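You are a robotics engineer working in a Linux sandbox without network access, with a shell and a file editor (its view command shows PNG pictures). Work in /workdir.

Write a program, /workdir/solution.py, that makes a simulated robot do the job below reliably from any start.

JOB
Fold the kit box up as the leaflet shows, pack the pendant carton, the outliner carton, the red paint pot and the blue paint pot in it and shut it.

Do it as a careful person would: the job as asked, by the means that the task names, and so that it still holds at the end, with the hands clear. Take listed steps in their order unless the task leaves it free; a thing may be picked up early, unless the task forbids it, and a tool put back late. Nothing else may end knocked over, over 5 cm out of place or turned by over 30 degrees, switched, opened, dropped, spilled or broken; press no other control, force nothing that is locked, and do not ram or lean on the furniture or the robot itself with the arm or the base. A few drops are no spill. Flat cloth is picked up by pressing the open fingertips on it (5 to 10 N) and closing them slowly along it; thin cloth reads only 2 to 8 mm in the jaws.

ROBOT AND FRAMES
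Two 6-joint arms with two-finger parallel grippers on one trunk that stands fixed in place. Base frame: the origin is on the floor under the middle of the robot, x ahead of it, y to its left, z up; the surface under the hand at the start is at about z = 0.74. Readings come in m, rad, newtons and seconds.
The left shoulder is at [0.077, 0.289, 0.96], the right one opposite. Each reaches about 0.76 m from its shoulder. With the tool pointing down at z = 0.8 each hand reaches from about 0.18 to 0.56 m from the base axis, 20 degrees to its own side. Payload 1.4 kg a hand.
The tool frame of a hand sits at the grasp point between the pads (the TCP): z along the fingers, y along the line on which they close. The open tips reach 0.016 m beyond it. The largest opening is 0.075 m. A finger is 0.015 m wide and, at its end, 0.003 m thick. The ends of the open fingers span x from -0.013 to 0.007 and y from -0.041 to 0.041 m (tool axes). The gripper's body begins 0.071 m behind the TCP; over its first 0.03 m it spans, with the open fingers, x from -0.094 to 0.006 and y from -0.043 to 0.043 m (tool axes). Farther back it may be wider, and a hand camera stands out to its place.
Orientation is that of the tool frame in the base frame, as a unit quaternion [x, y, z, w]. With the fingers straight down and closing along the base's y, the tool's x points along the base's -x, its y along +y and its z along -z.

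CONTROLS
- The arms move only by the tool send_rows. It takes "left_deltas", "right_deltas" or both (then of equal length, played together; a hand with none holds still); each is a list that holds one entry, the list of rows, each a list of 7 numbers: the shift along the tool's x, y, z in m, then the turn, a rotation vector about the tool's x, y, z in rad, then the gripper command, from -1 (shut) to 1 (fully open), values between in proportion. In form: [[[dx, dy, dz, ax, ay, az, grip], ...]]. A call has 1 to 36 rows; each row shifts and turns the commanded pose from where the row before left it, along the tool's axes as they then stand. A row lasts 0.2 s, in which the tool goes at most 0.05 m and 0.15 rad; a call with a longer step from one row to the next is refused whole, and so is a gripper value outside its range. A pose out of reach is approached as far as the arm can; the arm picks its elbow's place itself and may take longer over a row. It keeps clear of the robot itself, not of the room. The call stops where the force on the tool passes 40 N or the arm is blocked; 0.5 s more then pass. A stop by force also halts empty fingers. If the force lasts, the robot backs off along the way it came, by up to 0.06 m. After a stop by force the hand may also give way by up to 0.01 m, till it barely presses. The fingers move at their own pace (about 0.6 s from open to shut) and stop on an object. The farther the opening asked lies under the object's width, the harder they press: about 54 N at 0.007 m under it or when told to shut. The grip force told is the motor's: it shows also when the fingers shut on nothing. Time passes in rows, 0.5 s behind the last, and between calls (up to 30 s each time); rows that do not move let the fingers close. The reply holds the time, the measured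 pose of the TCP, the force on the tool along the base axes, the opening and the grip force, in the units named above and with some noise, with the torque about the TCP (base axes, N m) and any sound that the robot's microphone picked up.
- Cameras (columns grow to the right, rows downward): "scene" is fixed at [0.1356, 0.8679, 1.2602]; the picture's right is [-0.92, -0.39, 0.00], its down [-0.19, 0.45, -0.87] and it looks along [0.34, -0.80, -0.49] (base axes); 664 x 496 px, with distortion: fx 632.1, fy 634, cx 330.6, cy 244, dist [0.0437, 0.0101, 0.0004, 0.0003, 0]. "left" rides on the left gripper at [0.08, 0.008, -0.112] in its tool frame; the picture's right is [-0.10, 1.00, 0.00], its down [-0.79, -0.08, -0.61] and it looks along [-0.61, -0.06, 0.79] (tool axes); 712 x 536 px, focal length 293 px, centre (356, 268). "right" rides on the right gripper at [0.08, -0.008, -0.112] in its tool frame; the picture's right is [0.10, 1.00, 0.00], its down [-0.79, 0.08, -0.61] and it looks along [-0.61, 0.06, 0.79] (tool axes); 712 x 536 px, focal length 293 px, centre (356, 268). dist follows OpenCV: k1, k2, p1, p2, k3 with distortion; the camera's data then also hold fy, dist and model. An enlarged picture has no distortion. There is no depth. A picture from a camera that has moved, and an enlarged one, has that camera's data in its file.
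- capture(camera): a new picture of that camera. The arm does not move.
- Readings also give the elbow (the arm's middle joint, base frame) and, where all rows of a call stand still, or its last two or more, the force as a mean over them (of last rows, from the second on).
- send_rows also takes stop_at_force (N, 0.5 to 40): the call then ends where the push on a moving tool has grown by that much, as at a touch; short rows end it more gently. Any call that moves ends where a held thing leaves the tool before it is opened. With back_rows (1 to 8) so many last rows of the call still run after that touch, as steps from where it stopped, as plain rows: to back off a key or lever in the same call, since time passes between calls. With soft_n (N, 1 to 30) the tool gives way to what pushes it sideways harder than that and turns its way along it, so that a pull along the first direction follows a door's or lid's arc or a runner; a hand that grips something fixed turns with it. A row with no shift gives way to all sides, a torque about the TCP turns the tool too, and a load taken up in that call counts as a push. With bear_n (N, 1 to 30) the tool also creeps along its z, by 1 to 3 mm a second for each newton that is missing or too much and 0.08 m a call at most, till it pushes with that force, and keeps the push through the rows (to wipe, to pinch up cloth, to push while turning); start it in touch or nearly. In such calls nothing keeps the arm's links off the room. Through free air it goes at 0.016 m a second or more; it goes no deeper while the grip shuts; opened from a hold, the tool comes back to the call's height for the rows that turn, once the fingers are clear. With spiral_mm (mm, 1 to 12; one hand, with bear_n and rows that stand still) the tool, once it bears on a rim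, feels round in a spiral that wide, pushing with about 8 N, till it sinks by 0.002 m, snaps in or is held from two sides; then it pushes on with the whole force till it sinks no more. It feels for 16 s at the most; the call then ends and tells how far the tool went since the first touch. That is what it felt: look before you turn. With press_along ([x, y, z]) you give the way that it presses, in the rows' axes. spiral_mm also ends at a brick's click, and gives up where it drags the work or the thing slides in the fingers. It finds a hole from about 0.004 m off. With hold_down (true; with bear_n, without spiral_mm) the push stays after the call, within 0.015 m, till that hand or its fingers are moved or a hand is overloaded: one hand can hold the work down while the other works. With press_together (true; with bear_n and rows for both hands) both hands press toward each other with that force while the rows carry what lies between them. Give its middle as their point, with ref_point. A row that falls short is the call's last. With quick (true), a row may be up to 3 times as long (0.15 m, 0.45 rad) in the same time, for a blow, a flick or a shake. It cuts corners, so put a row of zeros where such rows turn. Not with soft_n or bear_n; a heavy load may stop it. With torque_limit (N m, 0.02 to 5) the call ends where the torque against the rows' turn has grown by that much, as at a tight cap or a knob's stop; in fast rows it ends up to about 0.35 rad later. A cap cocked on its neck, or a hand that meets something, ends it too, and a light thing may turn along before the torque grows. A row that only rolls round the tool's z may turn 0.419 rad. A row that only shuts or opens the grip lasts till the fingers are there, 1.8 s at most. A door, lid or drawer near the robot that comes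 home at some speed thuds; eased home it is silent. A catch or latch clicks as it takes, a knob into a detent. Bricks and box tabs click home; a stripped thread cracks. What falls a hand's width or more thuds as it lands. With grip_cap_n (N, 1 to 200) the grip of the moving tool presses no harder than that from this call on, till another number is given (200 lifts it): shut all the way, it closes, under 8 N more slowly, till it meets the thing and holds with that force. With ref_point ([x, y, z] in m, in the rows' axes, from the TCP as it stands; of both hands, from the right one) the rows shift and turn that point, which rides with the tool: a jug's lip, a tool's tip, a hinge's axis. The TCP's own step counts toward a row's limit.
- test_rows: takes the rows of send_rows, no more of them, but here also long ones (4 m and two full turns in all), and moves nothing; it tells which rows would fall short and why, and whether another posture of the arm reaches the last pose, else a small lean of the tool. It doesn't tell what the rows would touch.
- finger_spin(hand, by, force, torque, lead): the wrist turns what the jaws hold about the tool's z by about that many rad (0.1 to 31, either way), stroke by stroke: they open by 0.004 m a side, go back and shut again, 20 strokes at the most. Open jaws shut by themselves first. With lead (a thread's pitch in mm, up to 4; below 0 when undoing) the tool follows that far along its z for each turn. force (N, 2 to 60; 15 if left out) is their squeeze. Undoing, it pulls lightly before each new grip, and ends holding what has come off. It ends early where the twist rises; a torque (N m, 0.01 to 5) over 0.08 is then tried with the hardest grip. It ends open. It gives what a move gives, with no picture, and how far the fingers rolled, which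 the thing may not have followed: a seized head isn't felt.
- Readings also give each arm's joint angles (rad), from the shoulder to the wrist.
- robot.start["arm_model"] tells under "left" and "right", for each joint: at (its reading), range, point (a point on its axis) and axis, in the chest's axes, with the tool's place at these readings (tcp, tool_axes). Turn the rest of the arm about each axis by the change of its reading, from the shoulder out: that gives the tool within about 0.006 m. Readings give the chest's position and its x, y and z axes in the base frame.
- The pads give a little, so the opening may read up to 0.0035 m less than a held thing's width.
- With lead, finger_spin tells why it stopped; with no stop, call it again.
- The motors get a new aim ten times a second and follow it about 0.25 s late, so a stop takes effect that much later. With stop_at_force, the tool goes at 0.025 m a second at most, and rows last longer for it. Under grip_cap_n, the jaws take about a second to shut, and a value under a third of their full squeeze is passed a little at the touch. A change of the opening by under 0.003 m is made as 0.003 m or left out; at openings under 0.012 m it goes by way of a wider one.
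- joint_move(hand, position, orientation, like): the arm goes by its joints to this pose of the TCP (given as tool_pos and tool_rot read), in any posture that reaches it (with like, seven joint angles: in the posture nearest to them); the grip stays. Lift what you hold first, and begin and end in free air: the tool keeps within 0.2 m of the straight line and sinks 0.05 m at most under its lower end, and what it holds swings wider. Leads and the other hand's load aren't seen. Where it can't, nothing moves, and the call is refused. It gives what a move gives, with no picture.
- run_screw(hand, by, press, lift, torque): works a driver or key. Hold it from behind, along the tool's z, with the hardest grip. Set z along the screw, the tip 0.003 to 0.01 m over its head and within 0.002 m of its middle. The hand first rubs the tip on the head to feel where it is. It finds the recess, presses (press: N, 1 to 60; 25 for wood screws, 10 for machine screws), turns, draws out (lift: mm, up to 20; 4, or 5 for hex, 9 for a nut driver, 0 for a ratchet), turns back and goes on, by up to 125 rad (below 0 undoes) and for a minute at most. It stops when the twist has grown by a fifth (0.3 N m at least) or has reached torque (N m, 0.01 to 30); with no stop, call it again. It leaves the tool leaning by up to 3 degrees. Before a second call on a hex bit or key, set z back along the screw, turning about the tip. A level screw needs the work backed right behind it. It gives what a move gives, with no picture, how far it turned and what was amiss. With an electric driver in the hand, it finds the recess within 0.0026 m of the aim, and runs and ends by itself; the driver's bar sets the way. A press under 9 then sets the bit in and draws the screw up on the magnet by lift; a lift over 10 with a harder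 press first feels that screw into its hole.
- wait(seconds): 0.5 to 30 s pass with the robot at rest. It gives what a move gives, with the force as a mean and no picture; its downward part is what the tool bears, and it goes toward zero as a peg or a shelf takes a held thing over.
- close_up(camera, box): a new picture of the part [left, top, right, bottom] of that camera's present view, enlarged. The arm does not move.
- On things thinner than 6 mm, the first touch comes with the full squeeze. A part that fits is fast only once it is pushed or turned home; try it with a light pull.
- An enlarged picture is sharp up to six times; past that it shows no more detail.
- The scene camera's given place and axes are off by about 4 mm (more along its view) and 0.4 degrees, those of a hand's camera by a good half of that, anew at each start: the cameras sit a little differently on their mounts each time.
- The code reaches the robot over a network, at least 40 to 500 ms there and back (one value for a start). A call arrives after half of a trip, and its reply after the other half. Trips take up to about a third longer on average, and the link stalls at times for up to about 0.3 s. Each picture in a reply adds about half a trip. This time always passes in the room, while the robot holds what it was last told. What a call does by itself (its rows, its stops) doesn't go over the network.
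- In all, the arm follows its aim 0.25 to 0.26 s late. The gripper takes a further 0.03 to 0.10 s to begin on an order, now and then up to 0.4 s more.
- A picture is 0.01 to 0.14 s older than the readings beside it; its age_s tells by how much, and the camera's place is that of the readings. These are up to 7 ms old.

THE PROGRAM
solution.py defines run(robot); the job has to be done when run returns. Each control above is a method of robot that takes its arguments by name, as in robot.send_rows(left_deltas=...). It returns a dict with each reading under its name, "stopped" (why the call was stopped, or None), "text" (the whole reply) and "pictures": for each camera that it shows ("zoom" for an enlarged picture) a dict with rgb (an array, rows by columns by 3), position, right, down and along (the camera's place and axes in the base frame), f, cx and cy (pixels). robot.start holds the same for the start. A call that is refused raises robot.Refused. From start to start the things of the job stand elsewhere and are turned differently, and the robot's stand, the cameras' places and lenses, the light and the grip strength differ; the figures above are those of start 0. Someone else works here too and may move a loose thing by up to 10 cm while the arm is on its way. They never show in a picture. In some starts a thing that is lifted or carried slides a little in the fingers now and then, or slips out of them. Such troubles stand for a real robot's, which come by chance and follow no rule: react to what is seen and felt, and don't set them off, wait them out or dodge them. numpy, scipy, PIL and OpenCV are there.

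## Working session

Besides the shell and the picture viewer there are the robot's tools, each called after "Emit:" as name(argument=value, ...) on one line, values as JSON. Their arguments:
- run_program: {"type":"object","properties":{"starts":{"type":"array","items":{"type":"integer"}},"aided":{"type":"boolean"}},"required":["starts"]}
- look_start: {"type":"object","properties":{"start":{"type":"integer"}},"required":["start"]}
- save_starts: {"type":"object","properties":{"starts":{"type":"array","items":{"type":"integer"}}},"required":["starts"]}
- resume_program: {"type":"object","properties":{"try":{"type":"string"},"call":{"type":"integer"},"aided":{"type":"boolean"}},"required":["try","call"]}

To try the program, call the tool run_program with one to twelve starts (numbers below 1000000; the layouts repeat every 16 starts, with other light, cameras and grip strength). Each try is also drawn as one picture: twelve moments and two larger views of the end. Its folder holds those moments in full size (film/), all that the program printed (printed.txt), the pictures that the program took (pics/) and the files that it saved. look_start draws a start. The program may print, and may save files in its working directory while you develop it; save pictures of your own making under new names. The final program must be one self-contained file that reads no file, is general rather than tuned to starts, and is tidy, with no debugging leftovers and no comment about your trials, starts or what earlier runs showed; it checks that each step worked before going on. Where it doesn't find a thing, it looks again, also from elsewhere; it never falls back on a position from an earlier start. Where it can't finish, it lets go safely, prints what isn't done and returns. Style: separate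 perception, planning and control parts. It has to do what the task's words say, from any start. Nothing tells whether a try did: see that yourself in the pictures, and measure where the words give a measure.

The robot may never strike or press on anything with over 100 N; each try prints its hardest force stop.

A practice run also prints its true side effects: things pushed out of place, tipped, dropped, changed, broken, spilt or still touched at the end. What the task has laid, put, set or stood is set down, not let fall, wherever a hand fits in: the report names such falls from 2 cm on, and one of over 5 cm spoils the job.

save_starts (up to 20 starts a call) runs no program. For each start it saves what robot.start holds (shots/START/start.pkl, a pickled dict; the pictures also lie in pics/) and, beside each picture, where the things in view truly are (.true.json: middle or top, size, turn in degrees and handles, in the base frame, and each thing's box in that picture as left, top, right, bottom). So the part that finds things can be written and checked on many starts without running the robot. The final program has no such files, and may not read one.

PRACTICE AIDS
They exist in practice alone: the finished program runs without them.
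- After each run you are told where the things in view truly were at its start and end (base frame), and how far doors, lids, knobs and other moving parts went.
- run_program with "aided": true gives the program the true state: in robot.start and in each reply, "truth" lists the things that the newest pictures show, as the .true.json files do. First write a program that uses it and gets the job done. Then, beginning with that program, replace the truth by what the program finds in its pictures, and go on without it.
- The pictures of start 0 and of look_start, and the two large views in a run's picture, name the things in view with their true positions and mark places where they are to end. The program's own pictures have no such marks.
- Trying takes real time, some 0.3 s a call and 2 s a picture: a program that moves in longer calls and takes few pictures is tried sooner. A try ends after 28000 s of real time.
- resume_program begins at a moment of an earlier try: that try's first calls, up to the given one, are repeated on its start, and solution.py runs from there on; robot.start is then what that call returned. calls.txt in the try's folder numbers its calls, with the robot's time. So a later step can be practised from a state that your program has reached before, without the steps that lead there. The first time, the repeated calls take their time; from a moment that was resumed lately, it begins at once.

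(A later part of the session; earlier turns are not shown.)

```bash
cd /workdir; sed -n 360,702p src/d_planning.py
```

```text
            if score > best.score:
                best = Push(hand, path, holder, score)
            if holder.p is None or score > 0.55:
                break
            grown = swept_spheres(arms[other], [replace(holder, grip=0.0)]) + (0, 0, 0, 15)
            eased = np.array([ease(arms[hand], room, p, turns, TIP, 0, ignore=ignore, others=grown) for p in points])
    return best


def plan_ear(arms, room, name):
    """A fingertip sweeps the ear round its crease, far past square. It pushes low, or it would fold the side
    instead. The side gives way a little all the same; after a front ear, the finger rights it."""
    box, side, end = room.box, 1 if name[-1] == "+" else -1, 1 if name.startswith("back") else -1
    edge, first = 76.5 + 53 * cosd(box.angles["side" + name[-1]]), box.angles[name]

    def stroke(x, y, z, angle=None, push=0.0, allowed=0.0, weight=0.01, dwell=0.0):
        facing = None if angle is None else box.R @ vec(-side * cosd(angle), -end * sind(angle), 0)
        goal = Goal(box.at(side * x, end * y, z), dwell=dwell, force=push * facing if push else 0 * X)
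        return Stroke(goal, facing, max(53 - z, 0), allowed, weight)

    def sweep(angle, push=1.0, dwell=0.0, off=5.0, z=None):
        early = angle < 60
        return stroke(80 - 39 * sind(angle) + off * cosd(angle), 78 + 36 * cosd(angle) + off * sind(angle),
                      z or min(15 + angle / 12, 21), angle, push, -3 if early else 8, 0.04 if early else 0.015, dwell)

    if first < 25:
        way = [stroke(edge + 20, 118, 85), stroke(edge + 20, 118, 15, 0), stroke(85, 118, 15, 0, 0.7, -3, 0.04)]
    else:
        way = [sweep(first, 0, off=28, z=85), sweep(first, 0, off=28)]
    way += [sweep(angle) for angle in (25, 50, 75, 100, 120, 135) if angle > first]
    way += [sweep(157, dwell=14), sweep(120, 0), sweep(85, 0), stroke(34, 96, 45), stroke(34, 96, 100)]
    if end < 0:
        way += [stroke(116, 60, 100), stroke(112, 60, 42, 0, 0, 8), stroke(95, 60, 42, 0, 0, 8),
                stroke(78, 60, 42, 0, 1.2, 8, dwell=2), stroke(102, 60, 46, 0, 0, 8), stroke(102, 60, 100)]
    places = [(x, end * y) for y in (-40, -70, -108) for x in (0, -side * 35, side * 35)]
    return plan_strokes(arms, room, way, room.supported(places), [name])


def ways_across(box, way, x=0.0, asides=(-35, -28, -20, -10, 0, 10, 20)):
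    """The paths that follow a way in the box's middle plane with the jaws closing along it, and their costs.
    A row of the way holds y, z, the lean toward +y, the opening, the finger that is meant (+1, -1, 0 for
    their middle), the force along y and z, and the dwell."""
    variants, away = list(itertools.product((1, -1), asides)), np.sign(box.R[0, 0])
    paths = [[Goal(box.at(away * x, y, z), box.R @ turn(X, -lean) @ tool_turn(90 - 90 * side, away * aside),
                   fingertip(side * finger, opening), opening, box.R @ vec(0, along, upward), dwell=dwell)
              for y, z, lean, opening, finger, along, upward, dwell in way] for side, aside in variants]
    return paths, np.array([0.006 * (abs(aside) - np.abs(asides).min()) for _, aside in variants])


def plan_across(arms, room, way, places, ignore, *placing):
    return plan_push(arms, room, *ways_across(room.box, way, *placing), room.supported(places), ignore)


def plan_alone(arm, room, way, x=0.0, **around):
    """A way across for one given hand."""
    paths, costs = ways_across(room.box, way, x)
    scores = rate_paths(arm, room, paths, **around) - costs
    return Push(arm.name, paths[scores.argmax()], None, scores.max())


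def on_inner_wall(wall, slope, reach, above=0.0):
    """y and z of a point of the inner wall, with the front wall and the inner wall at these slopes."""
    return (-81.5 - 59.8 * cosd(wall) - reach * cosd(slope) - above * sind(slope),
            CARD / 2 + 59.8 * sind(wall) + reach * sind(slope) - above * cosd(slope))


FRONT_PARTS = family("front") + ["front ear+", "front ear-"]


def plan_raise(arms, room):
    """The jaws take the inner wall and lift the front wall by it."""
    first = room.box.angles["top"] + room.box.angles["inner"]

    def row(wall, slope, reach, opening, force=0.0, dwell=0.0):
        return (*on_inner_wall(wall, slope, reach), slope - 90, opening, 0, force * sind(wall), force * cosd(wall), dwell)

    edge, height = on_inner_wall(0, min(first, 60), 50)
    low = max(height - 24, 6)
    way = [(edge - 22, z, -30, 62, -1, 0, 0, 0) for z in (70, low)] + [(edge + 2, low, -30, 48, -1, 0, 0, 0)]
    way += [row(0, 60, 22, 24, 0.1), row(0, 60, 22, 0, 0.1), row(2, 90, 22, 0, 0.1, 7)]
    way += [row(wall, 90 + wall * 0.25, 22, 0, 3) for wall in (15, 30, 45, 60)]
    way += [row(72, 108, 22, 0, 2.5, 7), row(44, 95, 22, 0), row(44, 95, 22, 44), row(44, 95, 80, 44)]
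    return plan_across(arms, room, way, [(x, y) for y in (25, 42, 55) for x in (0, -30, 30)], FRONT_PARTS)


def plan_roll(arms, room):
    """One finger pushes the front wall upright and rolls the inner wall over; then the jaws pinch both."""
    wall, knee = room.box.angles["front"], room.box.angles["top"] + room.box.angles["inner"]

    def row(wall, knee, opening, force, reach=36.0, above=3.0):
        slope = wall + knee
        return (*on_inner_wall(wall, slope, reach, above), np.interp(slope, (190, 250), (-20, -2)), opening, 1,
                force * np.interp(slope, (100, 180, 240), (1, 0, -0.3)), force * np.interp(slope, (100, 160), (0, -1)), 0)

    y, z, *rest = start = row(wall, knee, 55, 0, 24, 20)
    way = [(y, z + 55, *rest), start]  # near the crease at first, or the inner wall would give way too soon
    way += [row(angle, knee + give, 55, force, 21, 4) for angle, give, force
            in ((min(wall + 12, 64), 2, 1), (70, 4, 1.5), (84, 6, 2.5), (93, 8, 3))]
    way += [row(*each) for each in ((92, 72, 55, 2.5, 30), (91, 92, 55, 3.5), (91, 112, 52, 4), (90, 135, 46, 4), (88, 155, 38, 4))
            if each[1] > knee + 12]
    way += [(-78, 15, -2, 24, 0, 0, 0, 0), (-78, 15, -2, 0, 0, 0, 0, 0)]
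    return plan_across(arms, room, way, [(x, y) for y in (65, 108, 160) for x in (0, -35, 35)], FRONT_PARTS, -46, (-22,))


@dataclass
class Latch:
    roll: Push
    press: Goal
    score: float


def plan_latch(arms, room):
    roll = plan_roll(arms, room)
    if roll.score < 0:
        return Latch(roll, Goal(), roll.score)
    box = room.box.folded(ROLLED)
    ridge = box.at(np.sign(box.R[0, 0]) * 56, -74.5, 59.5)
    turns, leans = downward_turns(10, (-10, -5, 0, 5, 10))
    across = np.abs(turns[:, :, 0] @ box.R[:, 1]) > 0.75  # the fingertips' long side finds the narrow top
    choose = plan_hold(arms[HANDS[roll.hand == "left"]], replace(room, box=box), ridge[None], (turns[across], leans[across]), 32)
    press, score = choose(swept_spheres(arms[roll.hand], roll.path[-1:]), roll.score)
    return Latch(roll, replace(press, tip=TIP), score)


LID_PARTS = family("back")


def on_lid(wall, lid, reach, depth=0.0):
    """y and z of a point that rides with the lid: reach from its crease, depth toward its inner side."""
    slope = wall + lid
    return (81.5 + 53 * cosd(wall) + reach * cosd(slope) - depth * sind(slope),
            CARD / 2 + 53 * sind(wall) + reach * sind(slope) + depth * cosd(slope))


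def plan_lift_lid(arms, room):
    """The jaws take the flap and lift the lid and the back wall by it."""
    first, flap = room.box.angles["back"], room.box.angles["flap"]

    def row(wall, lid, reach, opening, force=0.0, dwell=0.0):
        lean = np.clip(90 - wall - lid - flap, -20, 32)
        bent = 90 - lean - wall - lid if force else flap
        return (*on_lid(wall, lid, 155 + reach * cosd(bent), reach * sind(bent)), lean, opening, 0,
                -force * sind(wall), force * cosd(wall), dwell)

    way = [row(first, 0, 90, 44), row(first, 0, 23, 44), row(first, 0, 23, 0), row(first, 3, 23, 0, 0.5)]
    way += [row(wall, 7, 23, 0, 1) for wall in (12, 26, 40, 52, 64) if wall > first] + [row(76, 6, 23, 0, 1, 18)]
    way += [row(58, 4, 23, 0, 0.3), row(40, 0, 23, 0), row(40, 0, 23, 44), row(40, 0, 65, 44)]
    return plan_across(arms, room, way, [(x, y) for y in (-10, 10, -30) for x in (0, -25, 25)], LID_PARTS)


AJAR = 64.0  # the lid's angle at which the wings are in the tray and the flap is still over it


@dataclass
class Shutting:
    """The rear hand pushes the lid over while the fore hand stops the box. Then the rear hand stops the box
    with one finger and lowers the lid with the other, while the fore hand tucks the flap in."""
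    stop: Push
    over: Push
    tuck: Push
    lower: Push
    press: Push

    @property
    def score(self):
        return min(part.score for part in (self.stop, self.over, self.tuck, self.lower, self.press))


def plan_shut(arms, room):
    box = room.box
    rear, fore = (arms[name] for name in (HANDS if box.R[1, 1] > 0 else HANDS[::-1]))
    wall, lid, flap = (box.angles[name] for name in ("back", "lid", "flap"))

    def push(wall, lid, reach, force, off=0.0, stopping=0.0):
        slope = wall + lid
        depth, lean = np.interp(slope, (110, 155), (-4.5, -2)), np.interp(slope, (50, 100, 155, 180), (38, 32, 35, 22))
        return (*on_lid(wall, lid, reach, depth - off), lean, np.interp(slope, (25, 70), (15, 67)), -1,
                -force * sind(slope) - stopping, force * cosd(slope), 0)

    y, z, _, *rest = start = push(wall, lid, 132, 0, 28)
    way = [(y + 28, z + 25, 30, *rest), start, push(wall + 6, lid + 3, 132, 1)]
    way += [push(angle, max(lid, 6), reach, 1) for angle, reach in ((60, 128), (73, 105), (86, 78)) if angle > wall + 10]
    way += [push(91, angle, 58, 3) for angle in (15, 28, 40, 49, 57, AJAR) if angle > lid]
    lowering = [push(90, angle, 58, 3.5, 0, stopping) for angle, stopping in zip((AJAR, 67, 71, 75, 79, 85), (2, 3, 3, 3, 3, 2))]
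    whole = plan_alone(rear, room, way + lowering, 20, ignore=LID_PARTS + ["back ear+", "back ear-"])

    def tuck(lid, flap, force, off=0.0):
        reach = 153.5 + 29 * cosd(flap) + (3 + off) * sind(flap)
        slope = 90 + lid + flap
        return (*on_lid(90, lid, reach, 29 * sind(flap) - (3 + off) * cosd(flap)), -35, 0, 0,
                -force * sind(slope), force * cosd(slope), 0)

    ajar = replace(room, box=box.folded({"back": 90, "lid": AJAR}))
    touched = LID_PARTS + FRONT_PARTS
    tucking = [(-135, 60, -35, 0, 0, 0, 0, 0), (-135, 115, -35, 0, 0, 0, 0, 0), tuck(AJAR, flap, 0, 14), tuck(AJAR, flap + 5, 0.5),
               tuck(AJAR, 97, 1.5), tuck(AJAR, 116, 3)]
    tucking += [tuck(angle, 182 - angle, 3) for angle in (67, 71, 74, 77)] + [(-100, 95, -35, 0, 0, 0, 0, 0)]
    stop = [(y, z, -35, 0, 0, 0, 0, 0) for y, z in ((-120, 75), (-100, 40), (-86, 40))]
    press = [(-60, 105, -15, 0, 0, 0, 0, 0), (-55, 66, -15, 0, 0, 0, -2, 0), (-55, 55, -15, 0, 0, 0, -7, 18), (-60, 110, -15, 0, 0, 0, 0, 0)]
    front = plan_alone(fore, ajar, stop + tucking + press, ignore=touched)
    split = len(stop), len(stop) + len(tucking)
    return Shutting(replace(front, path=front.path[:split[0]]), replace(whole, path=whole.path[:len(way)]),
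                    replace(front, path=front.path[split[0]:split[1]]), replace(whole, path=whole.path[len(way):]),
                    replace(front, path=front.path[split[1]:]))


# --- Moving the box ----------------------------------------------------------------------

def stations(room, x, y, yaw):
    """Places for the box around a preferred one, the nearest first. They are mirrored if its lid is on the right."""
    offsets = block_points((0, -15, 15, -30, 30, 45, 60), (0, -25, 25, -50, 50, 80), (0, -12, 12, -24, 24, 36, 48))
    for dx, dy, turned in offsets[np.argsort(np.linalg.norm(offsets / (15, 25, 12), axis=1), kind="stable")]:
        place = (x + dx, y + dy, yaw + turned) if abs(room.box.yaw) < 115 else (x + dx, -y - dy, 180 - yaw - turned)
        if room.footing(room.box.moved(*place)) >= 0:
            yield room.box.moved(*place)


def plan_slide(arms, room, target):
    """The best way to pinch a raised side and slide the box straight to the target."""
    box, plans = room.box, [Push("", [], None, -np.inf)]
    for name, sign in (("side+", 1), ("side-", -1)):
        slope, paths, costs = np.clip(box.angles[name], 62, 90), [], []
        if box.angles[name] < 50:
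            continue
        for place, flip, aside in itertools.product((0, 45, -45), (90, -90), (-25, -12, 0, 12, 25)):
            R = turn(Y, sign * (90 - slope)) @ turn(X, aside) @ tool_turn(flip)

            def goal(share, reach, opening):
                at = box.toward(target, share)
                return Goal(at.at(sign * (76.5 + reach * cosd(slope)), place, 2.5 + reach * sind(slope)), at.R @ R, TIP,
                            opening, speed=12)

            paths.append([goal(0, 90, 44), goal(0, 30, 44), goal(0, 30, 0), goal(0, 30, 0)]
                         + [goal(share, 30, 0) for share in np.linspace(0, 1, 7)[1:]] + [goal(1, 30, 44), goal(1, 90, 44)])
            costs.append(0.004 * abs(aside))
        for hand, arm in arms.items():
            scores = np.minimum(rate_paths(arm, room, [path[:3] for path in paths], ignore=[name]),
                                rate_paths(arm, replace(room, box=None, items={}), paths)) - costs
            plans.append(Push(hand, paths[scores.argmax()], None, scores.max()))
    return max(plans, key=lambda plan: plan.score)


def swept(box, target):
    return [box.toward(target, share) for share in np.linspace(0, 1, int(box.apart(target) / 15) + 2)]


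def plan_stage(arms, room, target):
    """The place nearest to the target that the box can be slid to in one go, and how."""
    box = room.box
    stages = [box.toward(target, *shares) for shares in itertools.product((1, 0.6, 0.3, 0), repeat=2) if any(shares)]
    for stage in sorted(stages, key=target.apart):
        if min(map(room.footing, swept(box, stage))) >= min(room.footing(box) - 2, -8) and abs(wrapped(stage.yaw - box.yaw)) < 50:
            plan = plan_slide(arms, room, stage)
            if plan.score > 0.3:
                return stage, plan
    raise Trouble("the box cannot be slid to where the hands can work on it")


# --- Moving the items --------------------------------------------------------------------

PADS = TIP + vec(-4, 0, -10)  # where the fingers take an item
HOVER = 50.0


@dataclass
class Transfer:
    hand: str = ""
    item: Item = None
    target: Item = None
    grasp: np.ndarray = None  # the tool's orientation in the item's frame
    height: float = 0.0  # of the pads over the item's bottom
    width: float = 0.0
    score: float = -np.inf

    def goal(self, item, above=0.0, play=None):
        return Goal(item.at(0, 0, self.height + above), turn(Z, item.yaw) @ self.grasp, PADS,
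                    None if play is None else min(self.width + play, MAX_OPENING), speed=10)


def plan_transfer(arms, room, item, targets, costs):
    """How to take an item to one of the targets, each of which has a cost."""
    yaws = range(0, 360, 30 if not item.label else 90 if item.size[0] == item.size[1] else 180)
    ways = block_points(yaws, (0, 12, 24, 36, -12, -24), (0, 8, -8))
    grasps = turn(Z, ways[:, 0]) @ DOWN @ turn(X, ways[:, 2]) @ turn(Y, -ways[:, 1])
    corners = np.array([fingertip(side, item.size[1], edge) - PADS for side in (1, -1) for edge in (6, -7)])
    heights = 4 - (grasps[:, 2] @ corners.T).min(1)
    awkward = 0.005 * np.abs(ways[:, 1] - 5) + 0.04 * np.abs(ways[:, 2])
    room, best = replace(room, floor=TABLE - 10), Transfer()

    def rate(arm, place, play, chosen):
        p, R = place.origin + heights[chosen, None] * Z, turn(Z, place.yaw) @ grasps[chosen]
        opening = min(item.size[1] + play, MAX_OPENING)
        return np.minimum(*(ease(arm, room, p + above * Z, R, PADS, opening, working=False, ignore=[item.name], room_for=9.0)
                            for above in (0, HOVER + 25)))

    for hand, arm in arms.items():
        taking = rate(arm, item, 16, slice(None))
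        chosen = np.argsort(awkward - taking)[:min(40, (taking > 0.1).sum())]
        for target, cost in zip(targets, costs) if len(chosen) else ():
            if 1 - cost > best.score:
                scores = np.minimum(taking[chosen], rate(arm, target, 8, chosen)) - awkward[chosen] - cost
                if scores.max() > best.score:
                    i = chosen[scores.argmax()]
                    best = Transfer(hand, item, target, grasps[i], heights[i], item.size[1], scores.max())
    return best


def turned_copies(item, origin, yaw):
    """The item at a place, turned in all ways that look alike."""
    step = 30 if not item.label else 90 if item.size[0] == item.size[1] else 180
    return [replace(item, origin=origin, yaw=yaw + each) for each in range(0, 360, step)]


def level_distance(points, cloud):
    return sphere_distance(points * (1, 1, 0), np.column_stack([cloud[:, :2], np.zeros((len(cloud), 2))]))


def plan_clearing(arms, room, item, boxes):
    """How to set an item aside, clear of the box at all of some places."""
    spots = block_points(np.arange(230, 600, 20), np.arange(-500, 560, 20), (TABLE,))
    gaps = [(room.table.support(spots) - 35) * 2, room.scenery_distance(spots) - 60,
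            level_distance(spots, np.vstack([box.cloud()[::3] for box in boxes])) - item.size[0] / 2 - 30]
    gaps += [other.distance(spots) - item.size[0] / 2 - 12 for other in room.items.values() if other.name != item.name]
    gap = np.min(gaps, 0)
    reach = np.linalg.norm(np.abs(spots[:, :2]) - (380, 300), axis=1)
    costs = (np.linalg.norm(spots - item.origin, axis=1) + 2 * reach - 8 * np.minimum(gap, 30) + 240) / 2000
    order = [i for i in np.argsort(costs) if gap[i] > 0]
    for batch in (order[:8], order[8:80:6], order[80::20]):
        options = [(replace(item, origin=spots[i], yaw=item.yaw + turned), costs[i] - costs[order[0]] + abs(turned) / 1000)
                   for i in batch for turned in (0, 45, -45, 90, -90)]
        plan = plan_transfer(arms, room, item, *zip(*options)) if options else Transfer()
        if plan.score > 0:
            break
    return plan


SLOTS = {"pendant carton": (-30, 36, 0), "outliner carton": (42, 18, 90), "red paint pot": (-42, -30, 0), "blue paint pot": (3, -30, 0)}


def plan_packing(arms, room, item):
    x, y, yaw = SLOTS[item.name]
    targets = turned_copies(item, room.box.at(x, y, CARD), room.box.yaw + yaw)
    return plan_transfer(arms, room, item, targets, [0.0] * len(targets))
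```

```bash
cd /workdir; sed -n 1,345p src/e_control.py
```

```text
# ======================================================================================
# Control
# ======================================================================================

class Link:
    """Calls the robot and keeps its latest readings."""

    def __init__(self, robot):
        self.robot, self.readings, self.clicks = robot, dict(robot.start), 0

    def call(self, control, **arguments):
        try:
            reply = getattr(self.robot, control)(**arguments)
        except self.robot.Refused as refusal:
            raise Trouble(f"the robot refused {control}: {refusal}") from refusal
        self.readings.update(reply)
        self.clicks += reply.get("heard", "").count("click")
        return reply


class Hand:
    """Moves one arm. The joints are soft, so friction and the wanted force are added to the commands."""

    def __init__(self, link, name):
        self.link, self.name, self.arm = link, name, Arm(name, link.robot.start)
        self.aim = self.command = self.arm.start_joints
        self.heading, self.trim, self.force = np.zeros(6), np.zeros(6), np.zeros(3)
        self.tip, self.grip = TIP, self.opening
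        self.sag = vec(0, 0.003, 0.004, 0, 0, 0)  # refined after each swing through free air
        self.adrift = False  # after a stop, the robot's commanded pose is known only roughly

    @property
    def q(self):
        return np.array(self.link.readings[self.name + "_joint angles"])[MOVING_JOINTS]

    @property
    def opening(self):
        return self.link.readings[self.name + "_opening"] * 1e3

    @property
    def squeeze(self):
        return self.link.readings[self.name + "_gripper_force"]

    def where(self, tip=None):
        """Measured place of a point of the tool."""
        q = self.q - GIVE * self.arm.torques(self.q, self.force, self.tip)
        p, R = self.arm.true_pose(q)
        return p + R @ (self.tip if tip is None else tip)

    def aimed(self):
        p, R = self.arm.true_pose(self.aim)
        return p + R @ self.tip, R

    def lag(self):
        """How far the joints are behind their commands, beyond what friction and weight explain."""
        return self.command - self.q + self.sag - self.arm.dead_band(self.q) * self.heading

    def pushing(self):
        """The force that the tip exerts, from how far the joints lag."""
        torque = STIFFNESS * self.lag()
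        levers = np.stack([self.arm.torques(self.q, axis, self.tip) for axis in (X, Y, Z)], 1)
        weight = 1 / (STIFFNESS * DEAD_BAND)
        return np.linalg.lstsq(levers * weight[:, None], torque * weight, rcond=None)[0]

    def correct(self, most):
        """Adds to the next commands what the joints fall short by, up to a pushing force of most."""
        wanted = self.aim + GIVE * self.arm.torques(self.aim, self.force, self.tip)
        self.trim = self.trim + 0.6 * (wanted - self.q)
        self.trim *= most / max(np.linalg.norm(self.pushing()), most)

    def spheres(self):
        return np.column_stack(self.arm.spheres(self.q, self.opening))

    def move(self, *goals, grip_cap=None):
        """Goes straight from goal to goal."""
        (p, R), tip, grip, force, rows = self.aimed(), self.tip, self.grip, self.force, []
        for goal in goals:
            end_tip = tip if goal.tip is None else goal.tip
            end_R = R if goal.R is None else goal.R
            end_p = p + R @ (end_tip - tip) if goal.p is None else goal.p
            grip = grip if goal.grip is None else goal.grip
            swing = log_rot(R.T @ end_R)
            shift = np.linalg.norm(end_p - end_R @ end_tip - p + R @ tip)
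            count = max(shift / goal.speed, np.linalg.norm(swing) / min(0.11, goal.speed / 100),
                        np.linalg.norm(goal.force - force) / 4, 1)
            share = np.linspace(0, 1, int(np.ceil(count - 1e-3)) + 1)[1:, None]
            turns, tips = R @ exp_rot(share * swing), tip + share * (end_tip - tip)
            aims = self.arm.true_joints(p + share * (end_p - p) - apply(turns, tips), turns)
            rows += zip(aims, tips, force + share * (goal.force - force), [grip] * len(aims))
            p, R, tip, force = end_p, end_R, end_tip, goal.force
        self.play(rows, grip_cap)

    def regain(self):
        """Tells the robot its commanded pose outright, as rows only shift it."""
        q = np.clip(self.q, self.arm.limits[0] + 0.03, self.arm.limits[1] - 0.03)
        p, R = self.arm.pose(q)
        with suppress(Trouble):
            self.link.call("joint_move", hand=self.name, position=(p / 1e3).tolist(),
                           orientation=Rotation.from_matrix(R).as_quat().tolist(), like=np.insert(q, 2, 0).tolist())
            self.aim, self.command, self.heading, self.adrift = q, q, np.zeros(6), False

    def swing(self, route, grip):
        """Goes by the joints through free air."""
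        if self.adrift:
            self.regain()
        rows, q, self.trim = [], self.aim, np.zeros(6)
        for end in route:
            for share in np.linspace(0, 1, int(np.abs(end - q).max() / 0.08) + 2)[1:]:
                rows.append((q + share * (end - q), self.tip, np.zeros(3), grip))
            q = end
        self.play(rows)
        self.sag = self.sag - 0.2 * np.clip(self.lag(), -0.015, 0.015)

    def play(self, rows, grip_cap=None):
        """A row holds the joints' aim, the point of the tool that presses, its force, and the opening."""
        states, sources, aim, command, heading = [], [], self.aim, self.command, self.heading
        for number, (next_aim, tip, force, grip) in enumerate(rows + rows[-1:]):
            if self.arm.margin(next_aim) < min(self.arm.margin(self.aim), 0) - 0.06:
                raise Trouble(f"the {self.name} hand cannot reach where it has to go")
            heading = np.clip(heading + (next_aim - aim) / 0.002, -1, 1)
            torque = self.arm.torques(next_aim, force, tip)
            target = (next_aim + self.trim - self.sag + self.arm.dead_band(next_aim) * heading
                      + torque * (1 / STIFFNESS + GIVE))
            target = np.clip(target, self.arm.limits[0] + 0.01, self.arm.limits[1] - 0.01)
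            p, R = self.arm.pose(np.array([command, target]))
            parts = int(max(np.linalg.norm(p[1] - p[0]) / 46, np.linalg.norm(log_rot(R[0].T @ R[1])) / 0.14)) + 1
            states += [(command + (target - command) * (k + 1) / parts, next_aim, heading, tip, force, grip)
                       for k in range(parts)]
            sources += [min(number, len(rows) - 1)] * parts
            aim, command = next_aim, target
        for first in range(0, len(states), 36):
            interrupted = self.send(states[first:first + 36], grip_cap)
            if interrupted is not None:
                return self.play(rows[sources[first + interrupted]:], grip_cap)

    def send(self, states, grip_cap):
        """Gives the row at which the call ended because the jaws lost their load, if it did."""
        p, R = self.arm.pose(np.array([self.command] + [state[0] for state in states]))
        grips = np.clip([2 * state[-1] / MAX_OPENING - 1 for state in states], -1, 1)
        back = transposed(R[:-1])
        rows = np.column_stack([apply(back, np.diff(p, axis=0)) / 1e3, log_rot(back @ R[1:]), grips])
        options = {} if grip_cap is None else {"grip_cap_n": grip_cap}
        reply = self.link.call("send_rows", **{self.name + "_deltas": [rows.tolist()]}, **options)
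        hitch = reply["stopped"] or next((text for key, text in reply.items() if "out of reach" in key), "")
        number = re.search(r"row (\d+)", hitch)
        row = min(int(number[1]), len(states)) - 1 if number else len(states) - 1
        self.command, self.aim, self.heading, self.tip, self.force, self.grip = states[row]
        if reply["stopped"]:
            self.command = self.aim = self.q
            self.heading, self.force = np.zeros(6), np.zeros(3)
        self.adrift = self.adrift or bool(hitch)
        if "left the tool" in hitch:
            return row
        if hitch:
            self.trim = np.zeros(6)
            raise Trouble(f"the {self.name} arm did not get through: {hitch}")

    def wait(self, seconds):
        self.link.call("wait", seconds=seconds)

    def settle(self, p):
        """Corrects the aim till the tip is over p."""
        for _ in range(3):
            miss = (p - self.where()) * (1, 1, 0)
            if np.linalg.norm(miss) < 1.5:
                break
            self.move(Goal(self.aimed()[0] + 0.8 * miss))

    def lower_to(self, p, above, beyond):
        """Comes down on p from straight above, and aims somewhat beyond it."""
        self.move(Goal(p + above * Z))
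        self.settle(p)
        self.move(Goal(vec(*self.aimed()[0][:2], p[2] - beyond), speed=4))

    def touch_down(self, p, force):
        """Sets the tip on the surface at p and presses. Returns where it stands."""
        self.lower_to(p, 9, 6)
        foot = self.where()
        self.move(Goal(foot, force=-force * Z))
        return foot


class Rig:
    """Both hands, and what they know of the room."""

    PARKING = block_points((250, 290), (330, 280), (930, 1000))
    SURVEY = [(vec(330, 110, 1000), -90, -8, 0), (vec(420, 180, 1050), -10, -25, 0),  # of the left hand
              (vec(370, 310, 1050), 40, -18, -18), (vec(320, 290, 1000), 55, -8, 0)]

    def __init__(self, robot):
        self.link, self.room = Link(robot), Room()
        self.hands = {name: Hand(self.link, name) for name in HANDS}
        self.arms = {name: hand.arm for name, hand in self.hands.items()}
        self.tracker = Tracker(self.arms)

    def other(self, hand):
        return self.hands[HANDS[hand.name == "left"]]

    # --- Moving through free air

    def parking(self, hand):
        """Joint angles at which a hand is out of the way."""
        p = self.PARKING * (1, -hand.arm.mirror[1], 1)
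        R = np.array([DOWN] * len(p))
        score = ease(hand.arm, self.room, p, R, TIP, 0, working=False, room_for=25.0)
        return hand.arm.true_joints(p - R @ TIP, R)[np.argmax(score - 0.02 * np.arange(len(p)))]

    def parked_spheres(self):
        """For each hand, where the other one is when it is parked."""
        return {name: np.column_stack(self.other(hand).arm.spheres(self.parking(self.other(hand)), 0))
                for name, hand in self.hands.items()}

    def swing(self, hand, q, grip, margin=30.0):
        if np.abs(q - hand.aim).max() > 0.03 or grip != hand.grip:
            self.tracker.forget_posture(hand.name)
            hand.swing(plan_route(hand.arm, self.room, hand.aim, q, max(grip, hand.opening), margin,
                                  others=self.other(hand).spheres()), grip)

    def park(self, hand):
        self.swing(hand, self.parking(hand), 0)

    def travel(self, hand, goal, margin=30.0):
        hand.tip = goal.tip
        self.swing(hand, hand.arm.true_joints(goal.p - goal.R @ goal.tip, goal.R), goal.grip, margin)

    def make_way(self, hand, spheres):
        """Parks the other hand unless it is well clear of the spheres that a hand will sweep."""
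        other = self.other(hand).spheres()
        if (sphere_distance(other[:, :3], spheres) - other[:, 3]).min() < 60:
            self.park(self.other(hand))

    def lift_off(self, hand):
        """Stops pressing and draws a hand back along its fingers, tilting them if the arm needs that."""
        foot, hand.trim = hand.where(), np.zeros(6)
        tilts = sorted(block_points(*[(0, -10, 10, -20, 20, -35, 35)] * 2, (0,)), key=np.linalg.norm)
        turns = exp_rot(np.radians(tilts)) @ hand.aimed()[1]
        ends = foot - 85 * turns[..., 2]
        free = ease(hand.arm, self.room, ends, turns, hand.tip, hand.opening, others=self.other(hand).spheres())
        best = np.argmax(np.where(turns[:, 2, 2] < -0.5, np.minimum(free, 0.4), -99))
        hand.move(Goal(foot + 3 * Z), Goal(ends[best], turns[best], speed=15))

    def withdraw(self, play=MAX_OPENING):
        """Both hands let go of whatever they touch."""
        waiting = [hand for hand in sorted(self.hands.values(), key=lambda hand: np.linalg.norm(hand.force))
                   if self.room.clearance(*hand.arm.spheres(hand.q, hand.opening), working=False) < 15]
        for hand in waiting * 3:
            if hand in waiting:
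                hand.trim = np.zeros(6)
                with suppress(Trouble):
                    hand.move(Goal(hand.where(), grip=min(hand.opening + play, MAX_OPENING) if hand.opening > 2 else 0), *[Goal()] * 3)
                    self.lift_off(hand)
                    waiting.remove(hand)

    # --- Looking

    def view(self, hand, obstacles=()):
        picture, other = self.link.call("capture", camera=hand.name)["pictures"][hand.name], self.other(hand)
        return View(hand.arm, hand.opening, picture, [*obstacles, *hulls_of_arm(other.arm, other.q, other.opening)])

    def take_in(self, view, radius=24):
        share = self.tracker.see(view, radius)
        self.room.box = self.tracker.box()
        return share

    def confirm(self, views, loose=()):
        """How many of the views show the box as it is thought to be, but for creases that may have any angle."""
        if loose:
            self.tracker.scan(views, loose)
        return sum((self.take_in(view, 45) or 0) >= Tracker.ENOUGH for view in views)

    def expect(self, box, shift, swivel):
        self.tracker.expect(box, shift, swivel)
        self.room.box = self.tracker.box()

    def survey(self):
        """Views that cover the table."""
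        views = []
        for hand in self.hands.values():
            side = -hand.arm.mirror[1]
            self.park(self.other(hand))
            for p, yaw, lean_x, lean_y in self.SURVEY:
                self.travel(hand, Goal(p * (1, side, 1), tool_turn(side * yaw, lean_x, side * lean_y), 0 * X, 0.0))
                views.append(self.view(hand))
        return views

    def best_view(self, target, wanted, earlier=(), hands=HANDS, opening=0.0):
        """A new view of the target that tells about the wanted parts of the tracker's state."""
        name, q = plan_view({name: self.arms[name] for name in hands}, self.room, self.tracker, target, wanted, opening,
                            self.parked_spheres(), [view.camera().eye for view in earlier])
        hand = self.hands[name]
        self.make_way(hand, np.vstack([np.column_stack(hand.arm.spheres(each, opening)) for each in np.linspace(hand.aim, q, 4)]))
        self.swing(hand, q, opening)
        return self.view(hand)

    def find_box(self, views):
        box = locate_box(views, self.tracker.box())
        if box is not None:
            self.expect(box, 15, 4)
        return box is not None and self.confirm(views) >= 2

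    def find_item(self, views, name):
        room = self.room
        item = find_item(views, next(item for item in ITEMS if item.name == name),
                         lambda points: (room.table.support(points) > -12) & (room.leaflet.distance(points) > 10))
        if item is not None:
            room.items[name] = item
        return item is not None

    def calibrate(self, hand):
        """Measures an arm's errors against the flat blank."""
        views = []
        for y in (0, 120, -40):
            views.append(self.best_view(self.room.box.at(0, y, 0), Tracker.ERRORS[hand.name][Arm.LASTING], views, [hand.name], MAX_OPENING))
            self.take_in(views[-1], 45)
        self.tracker.see_fingertips(views)

    def sight(self, hand, was, point, obstacles=()):
        """Looks at the box from where a hand is about to touch it. Gives how far a point of it has moved."""
        self.expect(self.room.box, 2.0, 0.7)
        share = self.take_in(self.view(hand, obstacles))
        shift = self.room.box.at(*was.local(point)) - point
        if share is not None and share < 0.4 or np.linalg.norm(shift) > 15:
            raise Trouble("the box is not where it was")
        return shift

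    def inspect(self, box, loose=()):
        """Measures the box after it was handled: it should be like this one, but loose creases may have any angle."""
        wanted = np.r_[Tracker.PLACE, self.tracker.angles(loose)]
        for attempt in range(2):
            if attempt:
                box = locate_box(self.survey(), box) or box
            self.expect(box, 10, 5)
            target = np.mean([box.middle(name) for name in ("base", *loose, *loose)], 0)
            views = [self.best_view(target, wanted)]
            for _ in range(2):
                views.append(self.best_view(target, wanted, views))
                before = self.tracker.state, self.tracker.covariance
                if self.confirm(views, loose) >= 2:
                    return
                self.tracker.adopt(*before)
        raise Trouble("the box is not to be seen as it should be")
```

```bash
cd /workdir; sed -n 345,669p src/e_control.py
```

```text
class Levering:
    """Folds a panel with one hand that is anchored on the parent panel. In each pass the jaws bite
    the panel's edge and the hand rolls; the crease keeps a part of that, and the next bite is deeper."""

    CLEAR = 2.5  # roll at which one finger stands on the card and the other is surely off the table
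    FIRST_ROLL = 30.0  # the first bite is too shallow for more
    BITE, SQUEEZE, INWARD = 12.0, 8.5, 0.08
    DWELL, LONG_DWELL = 7.0, 18.0

    def __init__(self, rig, lever):
        self.rig, self.lever, self.hand = rig, lever, rig.hands[lever.hand]
        self.foot = None

    @property
    def angle(self):
        return self.rig.room.box.angles[self.lever.fold.name]

    def goal(self, roll, opening, grip=None, pressing=1.0):
        return Goal(self.foot, self.lever.turn(roll), self.lever.tip(opening), opening if grip is None else grip,
                    -pressing * self.lever.press * (Z + self.INWARD * self.lever.out), speed=8)

    def arrive(self):
        rig, lever = self.rig, self.lever
        rig.park(rig.other(self.hand))
        rig.travel(self.hand, Goal(lever.foot + STANDOFF * Z, lever.turn(0), lever.tip(MAX_OPENING), MAX_OPENING))
        rig.sight(self.hand, rig.room.box, lever.foot)

    def land(self, roll, inset):
        lever = self.lever
        foot = lever.fold.foot(self.rig.room.box, lever.place, inset)
        opening = min(lever.fold.span(self.angle, inset) + Fold.SLACK + 2, MAX_OPENING)
        self.hand.move(Goal(foot + STANDOFF * Z, lever.turn(roll), lever.tip(opening), opening))
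        self.foot = self.hand.touch_down(foot, lever.press)
        self.press(roll, opening)

    def press(self, roll, opening, grip=None, cap=None):
        self.foot = vec(*self.foot[:2], self.hand.where(self.lever.tip(self.hand.opening))[2])
        self.hand.move(self.goal(roll, opening, grip), grip_cap=cap)

    def leave(self, opening):
        self.hand.move(self.goal(0, opening, pressing=0), Goal(self.foot + (STANDOFF + 25) * Z, speed=12))

    def probe(self, opening):
        """Rolls the free finger down till the table holds it back. Gives the roll at which it just touches."""
        anchor, least = self.lever.tip(opening), np.inf
        for roll in np.arange(1.2, -8, -0.8):
            self.press(roll, opening)
            behind = self.hand.where(anchor * (1, -1, 1))[2] - self.hand.where(anchor)[2] - opening * sind(roll)
            least = min(least, behind)
            if behind > least + 1.3:
                break
        return roll + np.degrees((behind - least - 0.5) / opening)

    def bite(self, roll, span, cap):
        """Closes the jaws slowly on the edge. A free finger that sticks on the table is eased."""
        for eased in (0, 0.5, 1.0):
            steps = np.arange(self.hand.opening - 3.2, span - 14, -3.2)
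            self.hand.move(*(self.goal(roll + eased, max(grip, span - 2), grip) for grip in steps), grip_cap=cap)
            if self.hand.opening < span + 4:
                break

    def one_pass(self):
        """Gives the angle at which the panel should rest afterward."""
        hand, fold, angle = self.hand, self.lever.fold, self.angle
        inset, flat = fold.inset(angle), angle < 8
        rolls = (7, min(self.FIRST_ROLL, self.lever.most)) if flat else np.linspace(0, self.lever.most, 4)[1:]
        self.land(self.CLEAR if flat else 0.0, inset)
        wide, cap, rolled = hand.opening, self.BITE if flat else self.SQUEEZE, 0.0
        self.bite(self.probe(wide) if flat else 0.0, fold.span(angle, inset), cap)
        for roll in rolls:
            if hand.squeeze > 2 or not flat:
                self.press(roll, hand.opening - 3, max(hand.opening - (17 if flat else 13), fold.narrowest(roll, inset) - 4), cap)
                rolled = roll
        if rolled > 10:
            hand.wait(self.DWELL)
            hand.move(self.goal(rolled, hand.opening + 6), self.goal(rolled * 0.6, wide), self.goal(0, wide))
            angle = max(angle, rest_angle(angle + rolled))
        self.leave(wide)
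        return angle

    def lift(self, wanted):
        """Passes till the panel rests at the wanted angle. Gives the angle."""
        rig, name = self.rig, self.lever.fold.name
        self.arrive()
        for _ in range(5):
            before, after = self.angle, self.one_pass()
            rig.expect(rig.room.box.folded({name: after}), 4, 1.5)
            if after == before < 8 or not rig.confirm([rig.view(self.hand)], [name]) or not before + 3 < self.angle < wanted:
                break
        return self.angle

    def push_over(self):
        """Closes the jaws on a panel that is half up, till the free fingertip has pushed it far past square."""
        fold, most = self.lever.fold, self.lever.most
        inset, last = fold.far_inset, fold.last
        narrow = (CARD / 2 * (1 + cosd(last)) + inset * sind(last)) / sind(last - most) - fold.spare
        self.arrive()
        span = fold.span(self.angle, inset)
        self.land(2, inset)
        for share in np.linspace(0, 1, 6):
            self.press(2 + share * (most - 2), span - 3 + share * (narrow - span + 3), cap=fold.squeeze)
        self.hand.wait(self.LONG_DWELL)
        self.hand.move(self.goal(most * 0.7, narrow + 14), self.goal(most * 0.3, inset + 16), self.goal(2, inset + 28))
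        self.leave(inset + 28)
        return rest_angle(last)


class Pushing:
    """One hand follows a path against the card's spring while the other keeps the blank in place."""

    MOST = 11.0
    LEEWAY = 18.0  # how far the blank may slide

    def __init__(self, rig, plan):
        self.rig, self.plan, self.box = rig, plan, rig.room.box
        self.hand = rig.hands[plan.hand]
        self.holder = rig.other(self.hand)
        self.foot, self.shift, self.first_shift = None, np.zeros(3), np.zeros(3)

    def hold_down(self):
        rig, hold = self.rig, replace(self.plan.holder, grip=0.0)
        over = replace(hold, p=hold.p + STANDOFF * Z)
        rig.make_way(self.holder, swept_spheres(self.holder.arm, [over, hold]))
        rig.travel(self.holder, over)
        self.shift = rig.sight(self.holder, self.box, hold.p)
        self.holder.touch_down(hold.p + self.shift, HOLD)
        self.foot = self.holder.where() - self.shift

    def stop_with(self, path):
        """Sets the other hand's fingertips beside a wall, so that the box cannot slide that way."""
        self.rig.travel(self.holder, path[0])
        self.shift = self.rig.sight(self.holder, self.box, path[-1].p)
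        self.holder.move(*(replace(goal, p=goal.p + self.shift, speed=8) for goal in path[1:]))
        self.holder.settle(path[-1].p + self.shift)
        self.foot = self.holder.where() - self.shift

    def approach(self):
        first, second = self.plan.path[:2]
        self.rig.travel(self.hand, replace(first, p=first.p + self.shift))
        self.shift = self.first_shift = self.rig.sight(self.hand, self.box, second.p)
        self.foot = self.holder.where() - self.shift

    def slid(self):
        """How far the blank has moved, taking the other hand along."""
        if self.foot is not None:
            self.shift = (self.holder.where() - self.foot) * (1, 1, 0)
            if np.linalg.norm(self.shift - self.first_shift) > self.LEEWAY:
                raise Trouble("the box slides instead of folding")
        return self.shift

    def step(self, goal):
        pressing = goal.force.any()
        if pressing:
            self.hand.correct(self.MOST)
        else:
            self.hand.trim = self.hand.trim * 0.3
        self.hand.move(replace(goal, p=goal.p + self.slid(), speed=8 if pressing else 15))
        if goal.dwell:
            self.hand.wait(goal.dwell)

    def follow(self, goals):
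        for goal in goals:
            self.step(goal)

    def let_go(self):
        self.foot = None
        self.rig.lift_off(self.holder)

    def run(self):
        self.hold_down()
        self.approach()
        self.follow(self.plan.path[1:])
        self.let_go()


class Latching(Pushing):
    """One hand rolls the inner wall over and pinches it; the other presses on the wall's top till the tabs click."""

    PINCHED = 6.0, 12.0, 26.0  # openings with front wall, ear and inner wall in the jaws: least, snug, largest
    TRIALS = (22, 8), (28, 8), (28, 50), (28, 6), (32, 50), (32, 6)  # force on the top, and squeeze

    def __init__(self, rig, plan):
        super().__init__(rig, plan.roll)
        self.press, self.clicks = plan.press, rig.link.clicks

    @property
    def latched(self):
        return self.rig.link.clicks >= self.clicks + 2

    def squeeze(self, cap):
        """A hard pinch brings the tabs over their slots; a light one lets them slide down."""
        if self.hand.squeeze > cap + 6:
            self.hand.move(Goal(grip=self.hand.opening + 6), Goal())
        self.hand.move(Goal(grip=0), *[Goal()] * 5, grip_cap=cap)

    def pinch(self):
        """The ears stand proud of the wall, and the inner wall has to wedge them down."""
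        least, snug, largest = self.PINCHED
        for number, cap in enumerate((30, 30, 50, 50, 50, 50, 50)):
            if number > 2 and self.hand.opening < snug:
                break
            self.hand.trim = self.hand.trim * (0.4 if self.hand.opening < largest else 1.0)
            self.hand.move(replace(self.plan.path[-1], p=self.plan.path[-1].p + self.slid()), *[Goal()] * 8, grip_cap=cap)
        self.hand.trim, pinched = np.zeros(6), least < self.hand.opening < largest
        if self.hand.opening < snug:
            self.squeeze(8)
        return pinched

    def press_home(self):
        rig, presser = self.rig, self.holder
        rig.expect(self.box.folded(ROLLED).moved(*(self.box.origin + self.slid())[:2], self.box.yaw), 4, 2)
        self.let_go()
        rig.travel(presser, replace(self.press, p=self.press.p + self.shift + STANDOFF * Z, grip=0.0))
        rig.take_in(rig.view(presser))
        foot = presser.touch_down(rig.room.box.at(*self.box.local(self.press.p)), 6)
        for force, cap in self.TRIALS:
            if not self.latched:
                presser.move(Goal(foot, force=-force * Z))
                self.squeeze(cap)
        presser.move(Goal(foot))

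    def run(self):
        """Gives the angles that the creases should have afterward."""
        self.hold_down()
        self.approach()
        self.follow(self.plan.path[1:-1])
        pinched = self.pinch()
        if pinched and not self.latched:
            self.press_home()
        self.hand.move(Goal(grip=36 if self.latched else MAX_OPENING), *[Goal()] * 3, grip_cap=20)
        self.rig.lift_off(self.hand)
        self.let_go()
        return LATCHED if self.latched else {"front": 52, "top": 25 if pinched else 8, "inner": 72 if pinched else 62}


def shut_lid(rig, plan):
    rear, fore = Pushing(rig, plan.over), Pushing(rig, plan.tuck)
    rig.park(rear.hand)
    rear.stop_with(plan.stop.path)
    rear.approach()
    rear.follow(plan.over.path[1:])
    fore.shift, rear.foot = rear.shift, None
    *folding, away = plan.tuck.path
    steps = len(plan.lower.path) - 1
    fore.follow(folding[:-steps])
    for lower, tuck in zip(plan.lower.path, folding[-steps:]):
        rear.step(lower)
        fore.shift = (rear.hand.where() - lower.p) * (1, 1, 0)
        fore.step(tuck)
    rear.step(plan.lower.path[-1])
    fore.follow([away] + plan.press.path)
    fore.let_go()


def slide_box(rig, plan):
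    """Takes the blank by a raised side and slides it to another place."""
    hand, path = rig.hands[plan.hand], plan.path
    rig.park(rig.other(hand))
    rig.travel(hand, path[0])
    shift = rig.sight(hand, rig.room.box, path[1].p)
    hand.move(*(replace(goal, p=goal.p + shift) for goal in path[1:4]), grip_cap=20)
    hand.move(*path[4:-2])
    hand.move(Goal(hand.where()), Goal(grip=path[-1].grip))
    hand.move(Goal(hand.where() + path[-1].p - path[-2].p))


class Carrying:
    """Takes an item and sets it down elsewhere."""

    SQUEEZE = 14.0

    def __init__(self, rig, plan):
        self.rig, self.plan, self.hand = rig, plan, rig.hands[plan.hand]
        self.above = HOVER + 25 * (plan.target.origin[2] > TABLE or plan.item.origin[2] > TABLE)

    def check_hold(self):
        if abs(self.hand.opening - self.plan.width) > 7:
            raise Trouble(f"the {self.plan.item.name} is not in the jaws")

    def look(self, item):
        measured = measure_item(self.rig.view(self.hand), item)
        if measured is None:
            raise Trouble(f"the {item.name} is not where it should be")
        self.rig.room.items[item.name] = measured
        return measured

    def take(self):
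        rig, plan, hand = self.rig, self.plan, self.hand
        rig.park(rig.other(hand))
        rig.travel(hand, plan.goal(plan.item, self.above, 16))
        item = self.look(plan.item)
        hand.move(plan.goal(item, 35))
        hand.lower_to(plan.goal(item).p, 25, 0)
        hand.move(Goal(grip=0), *[Goal()] * 4, grip_cap=self.SQUEEZE)
        self.check_hold()
        del rig.room.items[item.name]
        hand.move(plan.goal(item, self.above))
        self.check_hold()

    def bring(self):
        """Gives the place and turn that the tool needs for the item to stand on the target."""
        rig, plan, hand, target = self.rig, self.plan, self.hand, self.plan.target
        rig.travel(hand, replace(plan.goal(target, self.above), grip=0.0), 45.0)
        self.check_hold()
        held = replace(target, origin=hand.where() - plan.height * Z)
        if target.origin[2] > TABLE:
            target = replace(target, origin=target.origin + rig.sight(hand, rig.room.box, target.origin, [held.corners()]))
            held = replace(held, origin=hand.where() - plan.height * Z)
        seen = measure_item(rig.view(hand), held) or held
        return target, plan.goal(replace(target, origin=target.origin + held.origin - seen.origin, yaw=2 * target.yaw - seen.yaw))

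    def set_down(self, target, goal):
        hand = self.hand
        hand.move(replace(goal, p=goal.p + self.above * Z))
        hand.settle(goal.p)
        hand.lower_to(goal.p, 30, 5)
        self.check_hold()
        hand.move(Goal(grip=self.plan.width + 8), Goal(), Goal())
        hand.move(Goal(hand.aimed()[0] + (self.above + 5) * Z, speed=10))
        self.look(target)

    def run(self):
        self.take()
        self.set_down(*self.bring())
```

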